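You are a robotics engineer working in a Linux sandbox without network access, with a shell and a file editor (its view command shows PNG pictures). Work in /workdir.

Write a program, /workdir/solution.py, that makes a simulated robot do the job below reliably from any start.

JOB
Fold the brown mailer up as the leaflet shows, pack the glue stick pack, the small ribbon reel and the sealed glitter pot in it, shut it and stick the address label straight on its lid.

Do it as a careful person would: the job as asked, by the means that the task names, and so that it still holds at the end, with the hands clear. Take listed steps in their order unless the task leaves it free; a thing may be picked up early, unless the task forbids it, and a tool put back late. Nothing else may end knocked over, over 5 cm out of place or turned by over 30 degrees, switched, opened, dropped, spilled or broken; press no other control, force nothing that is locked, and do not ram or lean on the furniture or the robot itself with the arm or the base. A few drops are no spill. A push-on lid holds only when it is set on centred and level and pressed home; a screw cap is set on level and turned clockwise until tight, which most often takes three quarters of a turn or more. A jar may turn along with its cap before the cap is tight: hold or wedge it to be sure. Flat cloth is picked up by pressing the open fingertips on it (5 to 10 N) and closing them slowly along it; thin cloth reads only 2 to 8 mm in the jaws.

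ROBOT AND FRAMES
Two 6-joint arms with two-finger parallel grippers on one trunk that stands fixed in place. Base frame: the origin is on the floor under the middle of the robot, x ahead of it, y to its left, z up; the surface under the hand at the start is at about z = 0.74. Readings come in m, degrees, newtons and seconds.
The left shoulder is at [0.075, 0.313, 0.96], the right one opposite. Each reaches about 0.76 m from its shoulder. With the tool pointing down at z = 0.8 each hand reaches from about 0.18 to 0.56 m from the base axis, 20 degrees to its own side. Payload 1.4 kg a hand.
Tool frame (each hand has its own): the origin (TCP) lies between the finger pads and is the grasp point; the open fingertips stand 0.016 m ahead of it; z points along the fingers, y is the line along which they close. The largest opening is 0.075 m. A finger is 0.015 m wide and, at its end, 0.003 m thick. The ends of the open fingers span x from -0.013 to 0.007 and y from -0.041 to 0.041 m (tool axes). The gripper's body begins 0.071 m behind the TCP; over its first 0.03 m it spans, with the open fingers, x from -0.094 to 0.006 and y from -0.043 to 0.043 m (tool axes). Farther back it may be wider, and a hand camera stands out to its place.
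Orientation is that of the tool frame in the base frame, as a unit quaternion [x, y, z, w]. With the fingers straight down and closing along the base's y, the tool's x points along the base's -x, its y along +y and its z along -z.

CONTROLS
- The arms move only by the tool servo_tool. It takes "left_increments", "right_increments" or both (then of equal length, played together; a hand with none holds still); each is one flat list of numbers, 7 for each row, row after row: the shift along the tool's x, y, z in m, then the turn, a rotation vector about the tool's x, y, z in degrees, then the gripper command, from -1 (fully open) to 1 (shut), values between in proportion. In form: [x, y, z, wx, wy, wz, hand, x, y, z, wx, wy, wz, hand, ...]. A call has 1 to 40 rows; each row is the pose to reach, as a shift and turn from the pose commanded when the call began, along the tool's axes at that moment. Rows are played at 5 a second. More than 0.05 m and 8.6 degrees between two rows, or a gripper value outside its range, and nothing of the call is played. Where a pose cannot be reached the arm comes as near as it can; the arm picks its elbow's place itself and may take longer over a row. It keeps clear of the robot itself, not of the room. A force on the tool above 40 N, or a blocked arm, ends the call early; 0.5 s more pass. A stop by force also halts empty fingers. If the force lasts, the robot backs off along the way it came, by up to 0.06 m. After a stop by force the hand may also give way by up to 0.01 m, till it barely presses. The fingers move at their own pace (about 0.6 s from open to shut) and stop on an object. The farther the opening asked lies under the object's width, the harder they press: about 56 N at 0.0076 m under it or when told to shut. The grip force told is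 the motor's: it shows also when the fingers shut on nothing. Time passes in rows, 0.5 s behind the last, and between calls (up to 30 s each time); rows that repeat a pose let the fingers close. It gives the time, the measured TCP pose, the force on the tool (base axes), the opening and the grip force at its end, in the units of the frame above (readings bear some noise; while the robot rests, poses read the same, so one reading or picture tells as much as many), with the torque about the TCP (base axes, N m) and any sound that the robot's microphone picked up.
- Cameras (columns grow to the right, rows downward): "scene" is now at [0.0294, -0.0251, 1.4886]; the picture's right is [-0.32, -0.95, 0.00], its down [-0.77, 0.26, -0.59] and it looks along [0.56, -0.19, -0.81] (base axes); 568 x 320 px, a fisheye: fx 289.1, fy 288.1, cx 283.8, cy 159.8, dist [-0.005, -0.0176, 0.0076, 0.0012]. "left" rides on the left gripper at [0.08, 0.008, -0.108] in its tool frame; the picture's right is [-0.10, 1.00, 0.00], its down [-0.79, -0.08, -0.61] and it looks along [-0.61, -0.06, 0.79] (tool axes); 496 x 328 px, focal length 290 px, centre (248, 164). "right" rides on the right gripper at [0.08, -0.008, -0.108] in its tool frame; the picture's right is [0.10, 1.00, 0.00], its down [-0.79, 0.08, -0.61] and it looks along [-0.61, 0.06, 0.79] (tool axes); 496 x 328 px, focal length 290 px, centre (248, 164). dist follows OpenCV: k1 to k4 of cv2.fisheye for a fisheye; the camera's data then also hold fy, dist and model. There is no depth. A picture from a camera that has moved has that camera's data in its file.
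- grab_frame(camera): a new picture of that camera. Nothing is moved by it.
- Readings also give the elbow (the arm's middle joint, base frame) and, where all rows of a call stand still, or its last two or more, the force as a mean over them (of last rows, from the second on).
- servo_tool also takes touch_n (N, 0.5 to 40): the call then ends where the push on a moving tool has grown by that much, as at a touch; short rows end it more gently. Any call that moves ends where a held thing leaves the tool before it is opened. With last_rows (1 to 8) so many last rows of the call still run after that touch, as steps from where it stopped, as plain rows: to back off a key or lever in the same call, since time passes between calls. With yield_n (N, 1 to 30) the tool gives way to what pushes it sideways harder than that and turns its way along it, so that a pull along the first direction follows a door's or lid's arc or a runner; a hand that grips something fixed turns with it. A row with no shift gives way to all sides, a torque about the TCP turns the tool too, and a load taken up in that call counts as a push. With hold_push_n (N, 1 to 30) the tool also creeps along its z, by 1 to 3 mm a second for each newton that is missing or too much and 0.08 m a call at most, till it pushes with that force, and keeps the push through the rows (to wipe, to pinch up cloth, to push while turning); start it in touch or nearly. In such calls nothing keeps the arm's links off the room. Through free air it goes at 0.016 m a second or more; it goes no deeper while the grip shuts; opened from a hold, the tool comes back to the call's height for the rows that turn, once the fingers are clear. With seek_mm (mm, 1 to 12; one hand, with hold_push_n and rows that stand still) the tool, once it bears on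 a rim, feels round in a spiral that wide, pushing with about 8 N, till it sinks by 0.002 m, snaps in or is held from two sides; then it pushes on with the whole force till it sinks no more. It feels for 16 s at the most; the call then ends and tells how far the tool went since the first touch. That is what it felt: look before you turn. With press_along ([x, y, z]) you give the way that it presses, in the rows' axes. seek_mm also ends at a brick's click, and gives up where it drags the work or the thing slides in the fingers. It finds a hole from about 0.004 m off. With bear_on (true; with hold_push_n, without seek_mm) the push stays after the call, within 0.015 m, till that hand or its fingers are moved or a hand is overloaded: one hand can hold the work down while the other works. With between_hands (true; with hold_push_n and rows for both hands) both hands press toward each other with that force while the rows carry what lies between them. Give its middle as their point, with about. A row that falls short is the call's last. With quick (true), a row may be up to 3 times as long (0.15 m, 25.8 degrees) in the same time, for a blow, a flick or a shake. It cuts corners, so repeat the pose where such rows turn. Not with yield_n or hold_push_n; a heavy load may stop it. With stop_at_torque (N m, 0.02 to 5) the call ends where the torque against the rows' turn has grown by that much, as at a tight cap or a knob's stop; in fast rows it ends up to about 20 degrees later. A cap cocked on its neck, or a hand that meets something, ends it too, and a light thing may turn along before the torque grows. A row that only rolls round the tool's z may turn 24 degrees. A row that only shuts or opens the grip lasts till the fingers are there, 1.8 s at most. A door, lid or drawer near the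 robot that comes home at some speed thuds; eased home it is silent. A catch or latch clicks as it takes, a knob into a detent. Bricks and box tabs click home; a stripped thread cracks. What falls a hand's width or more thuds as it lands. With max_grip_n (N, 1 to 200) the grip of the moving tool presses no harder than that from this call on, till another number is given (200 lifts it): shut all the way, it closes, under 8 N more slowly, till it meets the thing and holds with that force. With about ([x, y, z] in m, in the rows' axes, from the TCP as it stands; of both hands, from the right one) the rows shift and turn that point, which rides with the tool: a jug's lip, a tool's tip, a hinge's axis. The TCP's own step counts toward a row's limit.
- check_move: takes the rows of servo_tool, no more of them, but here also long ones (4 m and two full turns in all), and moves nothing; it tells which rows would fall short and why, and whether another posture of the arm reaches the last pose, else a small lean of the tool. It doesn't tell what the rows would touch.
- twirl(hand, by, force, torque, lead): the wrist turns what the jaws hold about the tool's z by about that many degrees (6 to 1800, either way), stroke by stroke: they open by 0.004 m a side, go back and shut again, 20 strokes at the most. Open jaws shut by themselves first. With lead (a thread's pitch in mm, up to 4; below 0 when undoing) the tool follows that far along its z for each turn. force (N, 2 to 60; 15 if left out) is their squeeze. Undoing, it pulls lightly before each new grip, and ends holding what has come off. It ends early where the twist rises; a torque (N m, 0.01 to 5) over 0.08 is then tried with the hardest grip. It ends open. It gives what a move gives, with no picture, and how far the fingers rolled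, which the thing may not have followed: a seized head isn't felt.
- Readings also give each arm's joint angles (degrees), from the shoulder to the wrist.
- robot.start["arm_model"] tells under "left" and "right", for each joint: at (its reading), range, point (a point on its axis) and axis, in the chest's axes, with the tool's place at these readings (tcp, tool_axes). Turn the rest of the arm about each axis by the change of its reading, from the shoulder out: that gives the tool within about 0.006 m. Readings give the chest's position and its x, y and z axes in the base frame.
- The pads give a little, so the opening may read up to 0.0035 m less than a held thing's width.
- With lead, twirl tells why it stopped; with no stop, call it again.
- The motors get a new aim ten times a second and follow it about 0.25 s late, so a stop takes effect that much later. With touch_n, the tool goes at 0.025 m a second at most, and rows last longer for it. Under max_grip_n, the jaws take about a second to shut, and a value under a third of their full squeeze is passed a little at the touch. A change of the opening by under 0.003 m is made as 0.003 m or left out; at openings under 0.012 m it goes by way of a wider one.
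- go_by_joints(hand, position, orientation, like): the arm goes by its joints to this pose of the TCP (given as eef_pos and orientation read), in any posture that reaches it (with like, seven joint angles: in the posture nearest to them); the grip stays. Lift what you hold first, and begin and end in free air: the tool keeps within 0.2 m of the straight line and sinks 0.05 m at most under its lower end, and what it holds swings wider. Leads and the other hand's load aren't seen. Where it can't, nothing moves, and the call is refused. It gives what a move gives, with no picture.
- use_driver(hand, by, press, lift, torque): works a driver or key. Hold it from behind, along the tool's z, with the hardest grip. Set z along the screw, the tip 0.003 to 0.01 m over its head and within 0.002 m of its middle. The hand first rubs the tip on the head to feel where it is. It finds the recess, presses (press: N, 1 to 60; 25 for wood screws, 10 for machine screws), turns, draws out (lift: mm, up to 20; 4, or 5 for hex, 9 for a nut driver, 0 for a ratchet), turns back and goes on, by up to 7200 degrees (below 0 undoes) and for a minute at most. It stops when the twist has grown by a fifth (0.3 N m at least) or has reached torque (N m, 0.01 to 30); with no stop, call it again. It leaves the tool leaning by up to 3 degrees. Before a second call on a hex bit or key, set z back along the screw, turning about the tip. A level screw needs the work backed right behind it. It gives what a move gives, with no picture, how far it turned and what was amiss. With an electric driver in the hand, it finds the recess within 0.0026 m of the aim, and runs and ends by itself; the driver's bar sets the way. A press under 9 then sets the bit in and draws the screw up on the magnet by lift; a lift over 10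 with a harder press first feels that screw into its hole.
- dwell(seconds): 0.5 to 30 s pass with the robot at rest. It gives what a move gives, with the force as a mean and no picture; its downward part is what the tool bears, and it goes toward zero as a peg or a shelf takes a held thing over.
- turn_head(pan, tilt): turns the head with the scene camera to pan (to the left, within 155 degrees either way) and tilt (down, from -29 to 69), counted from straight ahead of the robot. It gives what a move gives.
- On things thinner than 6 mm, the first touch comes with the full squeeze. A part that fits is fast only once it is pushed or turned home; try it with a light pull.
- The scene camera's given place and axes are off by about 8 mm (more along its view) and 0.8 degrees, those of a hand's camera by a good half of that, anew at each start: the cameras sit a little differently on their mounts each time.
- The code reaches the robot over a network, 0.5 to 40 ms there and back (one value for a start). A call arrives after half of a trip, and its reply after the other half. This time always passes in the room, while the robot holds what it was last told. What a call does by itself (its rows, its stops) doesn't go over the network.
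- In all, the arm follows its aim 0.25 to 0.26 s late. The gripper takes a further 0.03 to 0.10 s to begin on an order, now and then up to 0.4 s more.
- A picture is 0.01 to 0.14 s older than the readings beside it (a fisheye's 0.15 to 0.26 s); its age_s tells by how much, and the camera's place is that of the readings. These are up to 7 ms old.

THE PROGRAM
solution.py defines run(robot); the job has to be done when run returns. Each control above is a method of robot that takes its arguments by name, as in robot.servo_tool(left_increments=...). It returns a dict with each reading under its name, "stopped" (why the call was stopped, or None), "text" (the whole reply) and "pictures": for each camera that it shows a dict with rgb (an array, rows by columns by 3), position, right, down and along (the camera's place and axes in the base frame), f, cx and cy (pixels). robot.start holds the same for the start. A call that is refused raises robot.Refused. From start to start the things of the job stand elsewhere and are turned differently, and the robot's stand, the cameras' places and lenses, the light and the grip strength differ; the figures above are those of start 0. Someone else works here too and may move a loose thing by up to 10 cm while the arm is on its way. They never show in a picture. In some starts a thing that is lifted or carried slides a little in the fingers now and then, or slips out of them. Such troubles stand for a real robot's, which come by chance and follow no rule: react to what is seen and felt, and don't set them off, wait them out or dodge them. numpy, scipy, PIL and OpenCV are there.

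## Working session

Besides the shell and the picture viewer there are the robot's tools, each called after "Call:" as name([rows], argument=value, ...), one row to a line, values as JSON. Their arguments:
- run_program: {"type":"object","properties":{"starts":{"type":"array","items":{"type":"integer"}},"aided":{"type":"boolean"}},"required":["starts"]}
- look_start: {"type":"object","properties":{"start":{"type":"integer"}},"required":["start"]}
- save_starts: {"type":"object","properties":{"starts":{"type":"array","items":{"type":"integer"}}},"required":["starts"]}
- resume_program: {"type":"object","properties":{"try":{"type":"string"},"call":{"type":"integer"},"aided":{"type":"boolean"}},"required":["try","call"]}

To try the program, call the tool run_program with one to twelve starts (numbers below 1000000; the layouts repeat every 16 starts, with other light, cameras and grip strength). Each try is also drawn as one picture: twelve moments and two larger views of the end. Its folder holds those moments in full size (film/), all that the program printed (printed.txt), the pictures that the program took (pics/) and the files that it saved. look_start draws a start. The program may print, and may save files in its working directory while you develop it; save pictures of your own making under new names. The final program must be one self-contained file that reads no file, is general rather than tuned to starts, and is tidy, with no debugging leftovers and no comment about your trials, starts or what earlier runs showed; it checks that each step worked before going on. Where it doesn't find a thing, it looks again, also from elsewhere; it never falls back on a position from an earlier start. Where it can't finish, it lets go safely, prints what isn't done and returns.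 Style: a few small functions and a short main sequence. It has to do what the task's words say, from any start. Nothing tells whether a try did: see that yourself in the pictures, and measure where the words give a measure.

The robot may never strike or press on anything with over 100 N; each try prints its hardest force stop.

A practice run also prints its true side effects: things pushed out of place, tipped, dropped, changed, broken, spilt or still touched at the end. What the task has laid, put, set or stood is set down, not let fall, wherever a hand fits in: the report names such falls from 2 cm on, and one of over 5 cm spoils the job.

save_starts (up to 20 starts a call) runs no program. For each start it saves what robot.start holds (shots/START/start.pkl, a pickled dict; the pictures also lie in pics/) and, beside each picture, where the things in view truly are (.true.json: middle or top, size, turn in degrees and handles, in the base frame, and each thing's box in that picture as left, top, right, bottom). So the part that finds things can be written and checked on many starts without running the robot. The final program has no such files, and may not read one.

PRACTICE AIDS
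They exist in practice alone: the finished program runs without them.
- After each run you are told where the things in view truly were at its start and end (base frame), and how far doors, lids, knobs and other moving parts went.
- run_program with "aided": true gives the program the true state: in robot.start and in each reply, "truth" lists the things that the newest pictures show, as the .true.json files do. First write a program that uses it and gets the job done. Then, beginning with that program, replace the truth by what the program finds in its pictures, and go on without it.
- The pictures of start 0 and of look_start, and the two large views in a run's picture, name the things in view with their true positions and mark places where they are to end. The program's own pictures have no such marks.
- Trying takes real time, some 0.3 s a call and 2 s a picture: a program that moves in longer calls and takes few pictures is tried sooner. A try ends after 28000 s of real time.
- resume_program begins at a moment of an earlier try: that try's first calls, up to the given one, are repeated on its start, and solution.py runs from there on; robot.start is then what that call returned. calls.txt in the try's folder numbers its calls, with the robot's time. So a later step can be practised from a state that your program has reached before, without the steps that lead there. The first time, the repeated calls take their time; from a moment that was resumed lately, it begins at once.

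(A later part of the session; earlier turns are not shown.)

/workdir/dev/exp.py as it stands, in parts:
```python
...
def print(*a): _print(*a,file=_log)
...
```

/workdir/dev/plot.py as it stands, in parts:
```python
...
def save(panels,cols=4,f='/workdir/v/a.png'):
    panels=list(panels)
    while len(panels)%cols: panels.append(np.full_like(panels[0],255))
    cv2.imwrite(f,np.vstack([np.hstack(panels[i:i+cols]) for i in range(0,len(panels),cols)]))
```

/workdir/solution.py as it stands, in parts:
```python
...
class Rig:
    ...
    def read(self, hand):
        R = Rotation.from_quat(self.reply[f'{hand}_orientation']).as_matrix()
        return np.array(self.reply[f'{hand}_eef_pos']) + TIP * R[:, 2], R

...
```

View /tmp/ends.png

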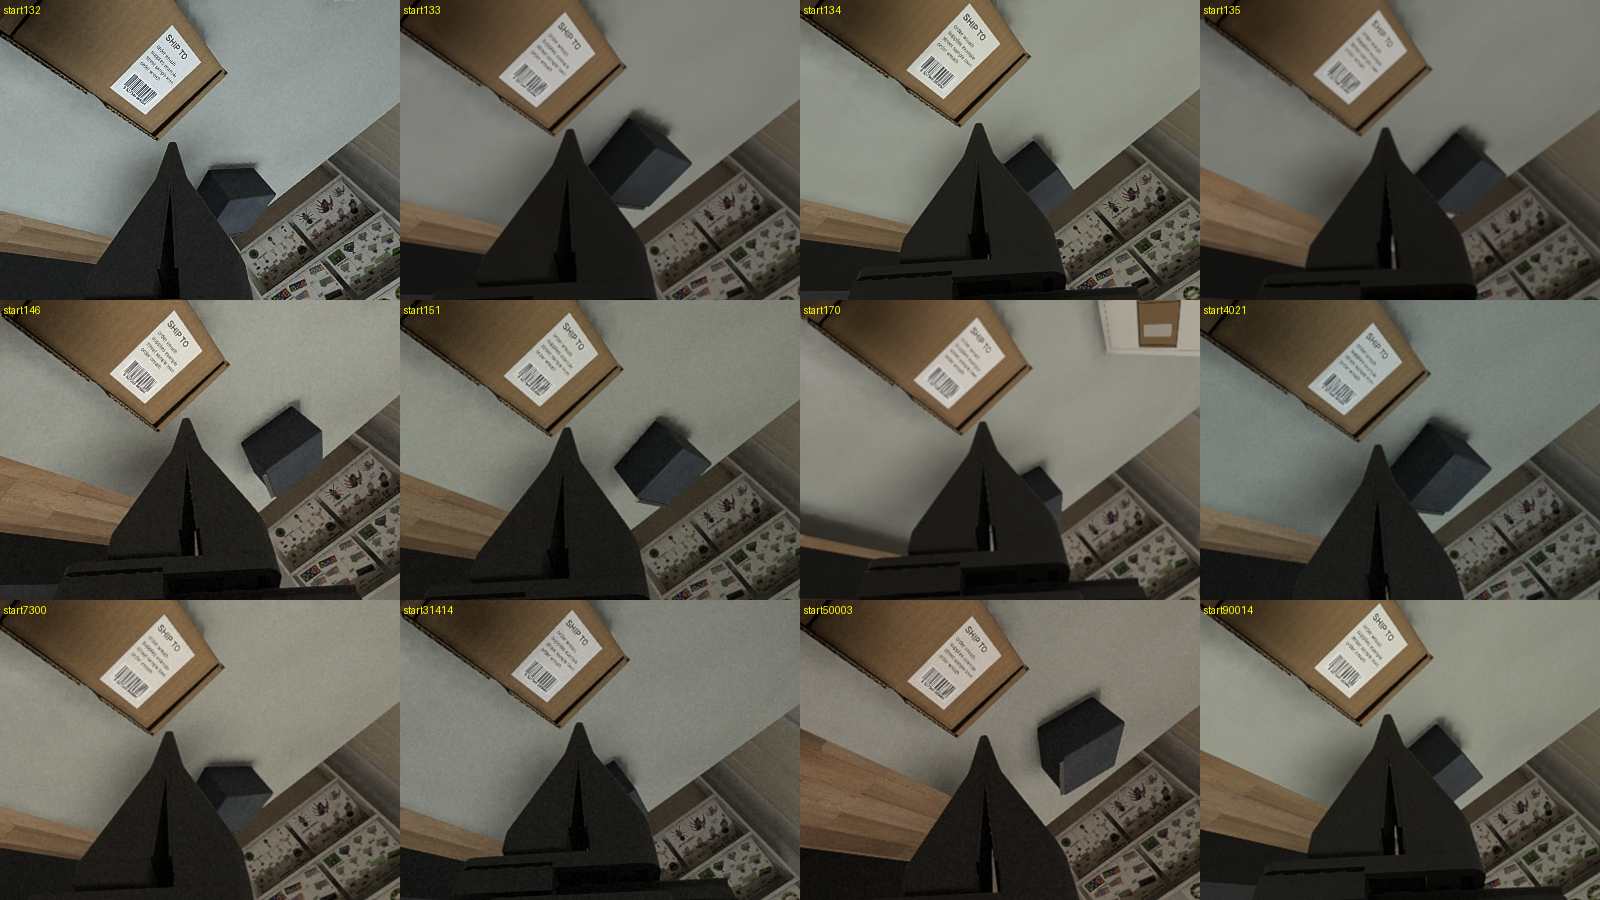

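View /tmp/packed.png

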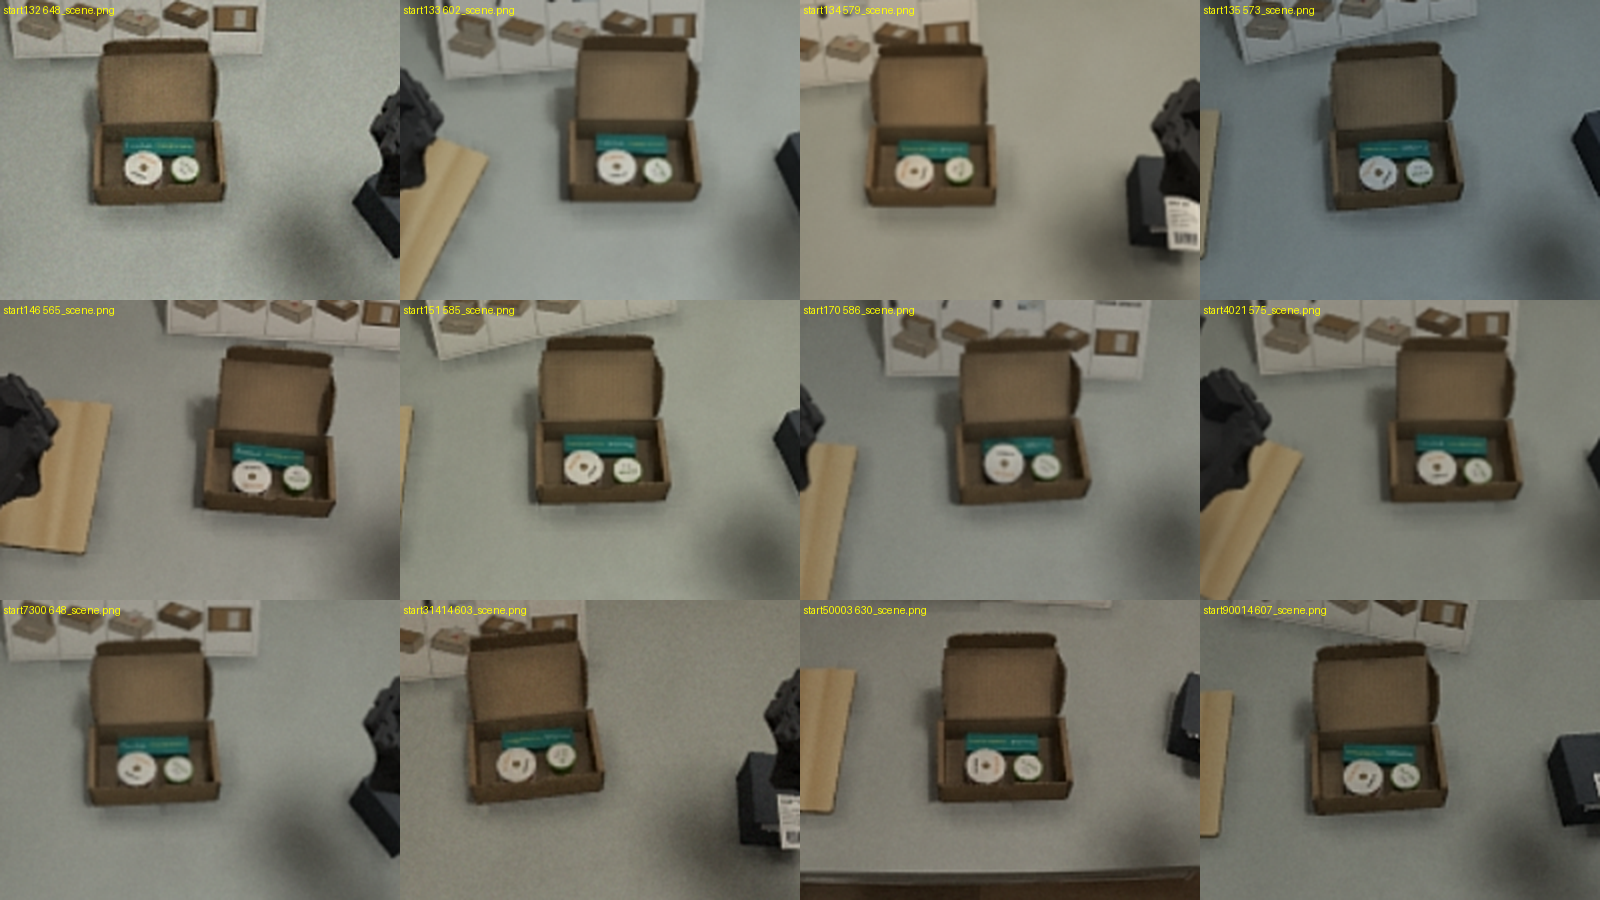

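View /tmp/last.png

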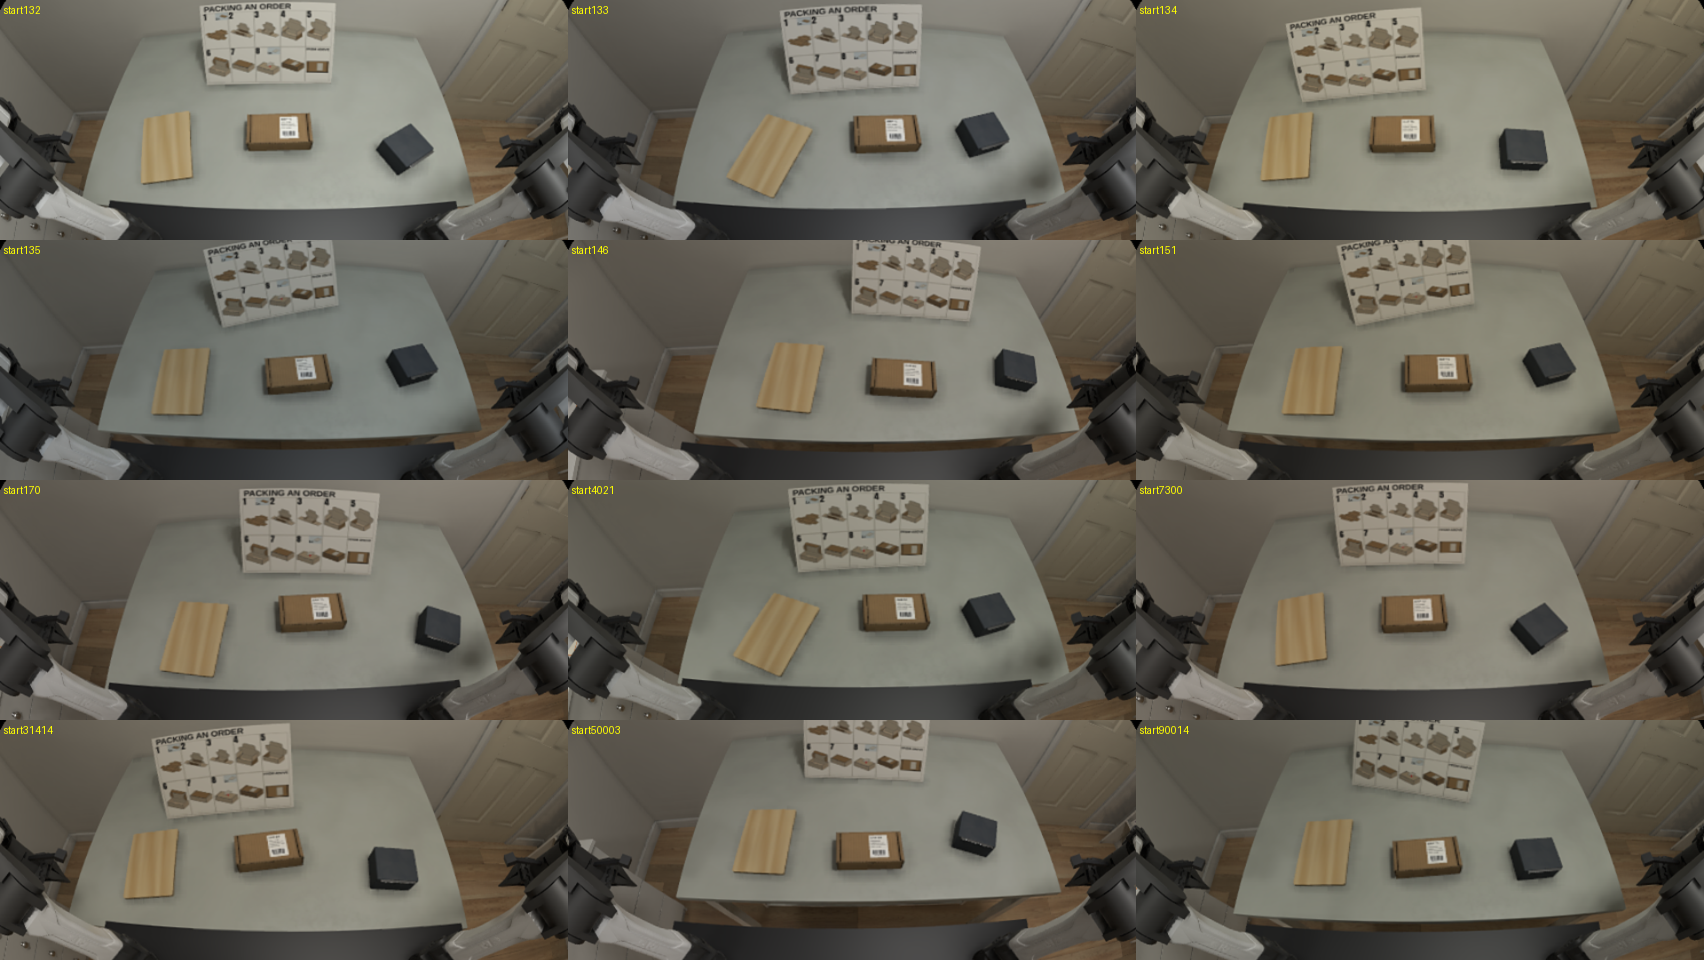

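```bash
cd /workdir; cat > dev/skew.py <<'E'
import glob,json,numpy as np,cv2
from PIL import Image
ds=sorted(glob.glob('/workdir/runs/11[12]_start*'),key=lambda d:int(d.split('start')[1]))
S=2000; out=Image.new('RGB',(6*300,4*240)); res=[]
for i,d in enumerate(ds):
    f=sorted(glob.glob(d+'/pics/*_left.png'))[-2]; c=json.load(open(f[:-4]+'.json')); a=np.array(Image.open(f).convert('RGB'))
    P,R,D,A=[np.array(c[k]) for k in('position','right','down','along')]
    ray=A+R*(200-c['cx'])/c['f']+D*(60-c['cy'])/c['f']; m=P+ray*(0.794-P[2])/ray[2]
    g=np.mgrid[-160:160,-200:200]/S
    W=np.stack([m[0]-g[0],m[1]-g[1],0*g[0]+0.794],-1)-P
    u=(W@R)/(W@A)*c['f']+c['cx']; v=(W@D)/(W@A)*c['f']+c['cy']
    r=cv2.remap(a,u.astype('f4'),v.astype('f4'),cv2.INTER_CUBIC)
    lab=cv2.cvtColor(cv2.GaussianBlur(r,(5,5),0),cv2.COLOR_RGB2LAB).astype(float)
    brown=((lab[...,2]>140)&(lab[...,1]>129)).astype('u1')
    n,l,st,_=cv2.connectedComponentsWithStats(1-cv2.morphologyEx(brown,cv2.MORPH_CLOSE,np.ones((3,3))))
    k=l[160,200]; pts=np.argwhere((l==k)&(lab[...,0]>np.percentile(lab[...,0][l==k],85)*0.8))[:,::-1].astype('f4')
    (cx,cy),(w,h),ang=cv2.minAreaRect(pts); ang=(ang+45)%90-45
    segs=cv2.createLineSegmentDetector().detect(cv2.cvtColor(r,cv2.COLOR_RGB2GRAY))[0][:,0]
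    an=np.degrees(np.arctan2(segs[:,3]-segs[:,1],segs[:,2]-segs[:,0])); an=(an+45)%90-45; ln=np.hypot(*(segs[:,2:]-segs[:,:2]).T); mid=(segs[:,2:]+segs[:,:2])/2
    off=np.abs(mid-[cx,cy]); box=(ln>60)&(np.abs(an-ang)<12)&((off[:,0]>75)|(off[:,1]>86))&(off[:,0]<150)&(off[:,1]<130)
    e=np.average(an[box],weights=ln[box]**2); res.append(ang-e)
    print(d.split('start')[1],'label %.0fx%.0f mm'%(min(w,h)/2,max(w,h)/2),'skew %.1f'%(ang-e),box.sum())
    cv2.polylines(r,[cv2.boxPoints(cv2.minAreaRect(pts)).astype('i4')],True,(255,0,0),1)
    for s in segs[box].astype(int): cv2.line(r,tuple(s[:2]),tuple(s[2:]),(0,255,0),1)
    out.paste(Image.fromarray(r).resize((300,240)),((i%6)*300,(i//6)*240))
print('max',np.abs(res).max()); out.save('/tmp/skew.png')
E
python3 dev/skew.py
```

```text
120 label 44x69 mm skew 2.1 9
121 label 46x71 mm skew 1.4 8
122 label 60x87 mm skew 0.1 7
123 label 53x78 mm skew 2.2 9
124 label 66x95 mm skew 0.9 8
125 label 51x78 mm skew 2.0 9
126 label 52x76 mm skew 0.9 10
127 label 52x76 mm skew 1.0 8
128 label 50x76 mm skew 1.2 10
129 label 55x83 mm skew 0.3 5
130 label 54x79 mm skew 1.8 7
131 label 53x80 mm skew 1.4 9
132 label 106x137 mm skew -0.5 8
133 label 52x77 mm skew 2.2 8
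134 label 54x78 mm skew 1.2 9
135 label 55x80 mm skew 0.3 6
146 label 51x75 mm skew 1.2 9
151 label 54x79 mm skew 1.7 10
170 label 111x137 mm skew -4.4 5
4021 label 54x79 mm skew 0.8 10
7300 label 52x78 mm skew 1.2 10
31414 label 53x77 mm skew 0.2 8
50003 label 53x81 mm skew 1.1 8
90014 label 51x75 mm skew 1.9 9
max 4.4438725
```

View /tmp/skew.png

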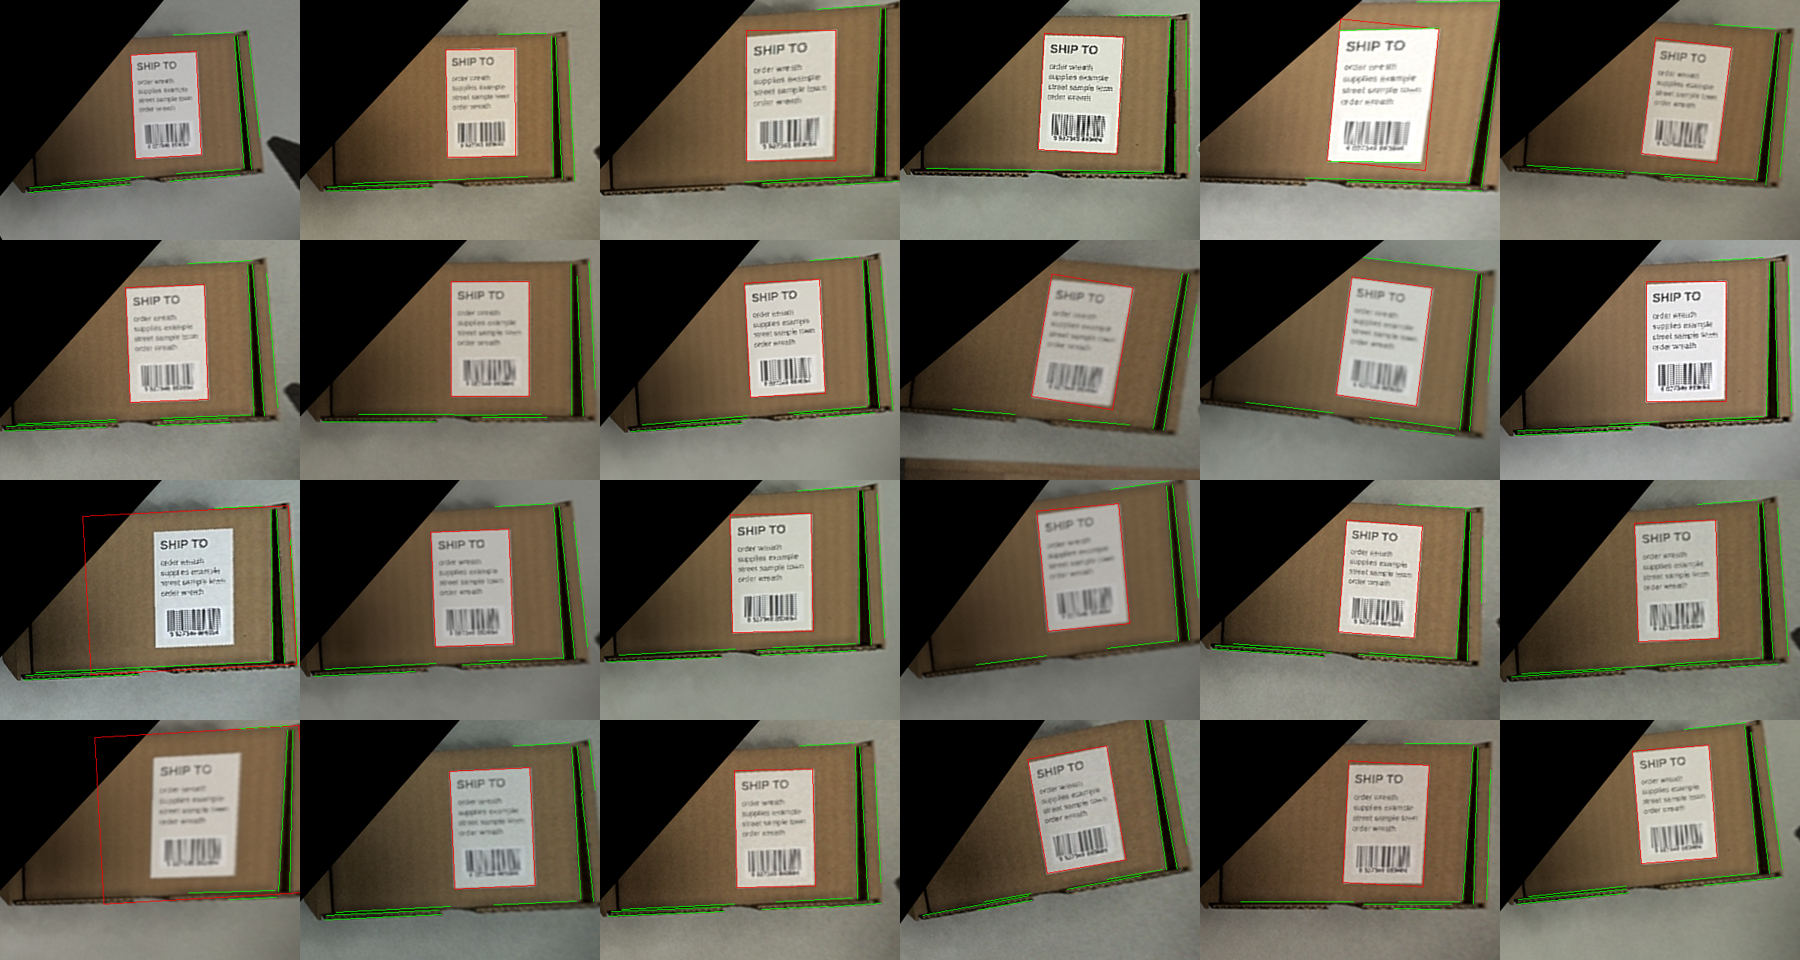

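```bash
cd /workdir; python3 - <<'E'
s=open('dev/skew.py').read()
a=s.index("    brown=");b=s.index("    (cx,cy)")
s=s[:a]+"""    L=lab[...,0]; hi=np.percentile(L[130:190,170:230],85); m=cv2.morphologyEx((L>0.85*hi).astype('u1'),cv2.MORPH_CLOSE,np.ones((7,7)))
    n,l,st,ce=cv2.connectedComponentsWithStats(m); k=1+np.argmax(np.bincount(l[120:200,160:240].ravel(),minlength=n)[1:]); pts=np.argwhere(l==k)[:,::-1].astype('f4')
"""+s[b:]
exec(s)
E
cmp solution.py runs/112_start90014/solution.py && echo unchanged
```

```text
120 label 44x69 mm skew 2.1 9
121 label 47x72 mm skew 1.0 8
122 label 59x87 mm skew 0.1 7
123 label 53x77 mm skew 2.2 9
124 label 65x94 mm skew 0.7 8
125 label 51x78 mm skew 2.1 9
126 label 52x76 mm skew 0.8 10
127 label 52x76 mm skew 1.0 8
128 label 50x76 mm skew 1.2 10
129 label 54x82 mm skew 0.3 5
130 label 54x79 mm skew 1.7 7
131 label 53x80 mm skew 1.4 9
132 label 52x78 mm skew 1.3 7
133 label 52x76 mm skew 2.0 8
134 label 53x78 mm skew 1.9 9
135 label 54x80 mm skew 0.4 6
146 label 51x75 mm skew 1.0 9
151 label 54x79 mm skew 1.9 10
170 label 57x84 mm skew 0.2 5
4021 label 54x78 mm skew 0.9 10
7300 label 52x77 mm skew 1.3 10
31414 label 53x77 mm skew 0.1 8
50003 label 53x80 mm skew 1.1 8
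90014 label 51x75 mm skew 1.8 9
max 2.1575482
unchanged
```

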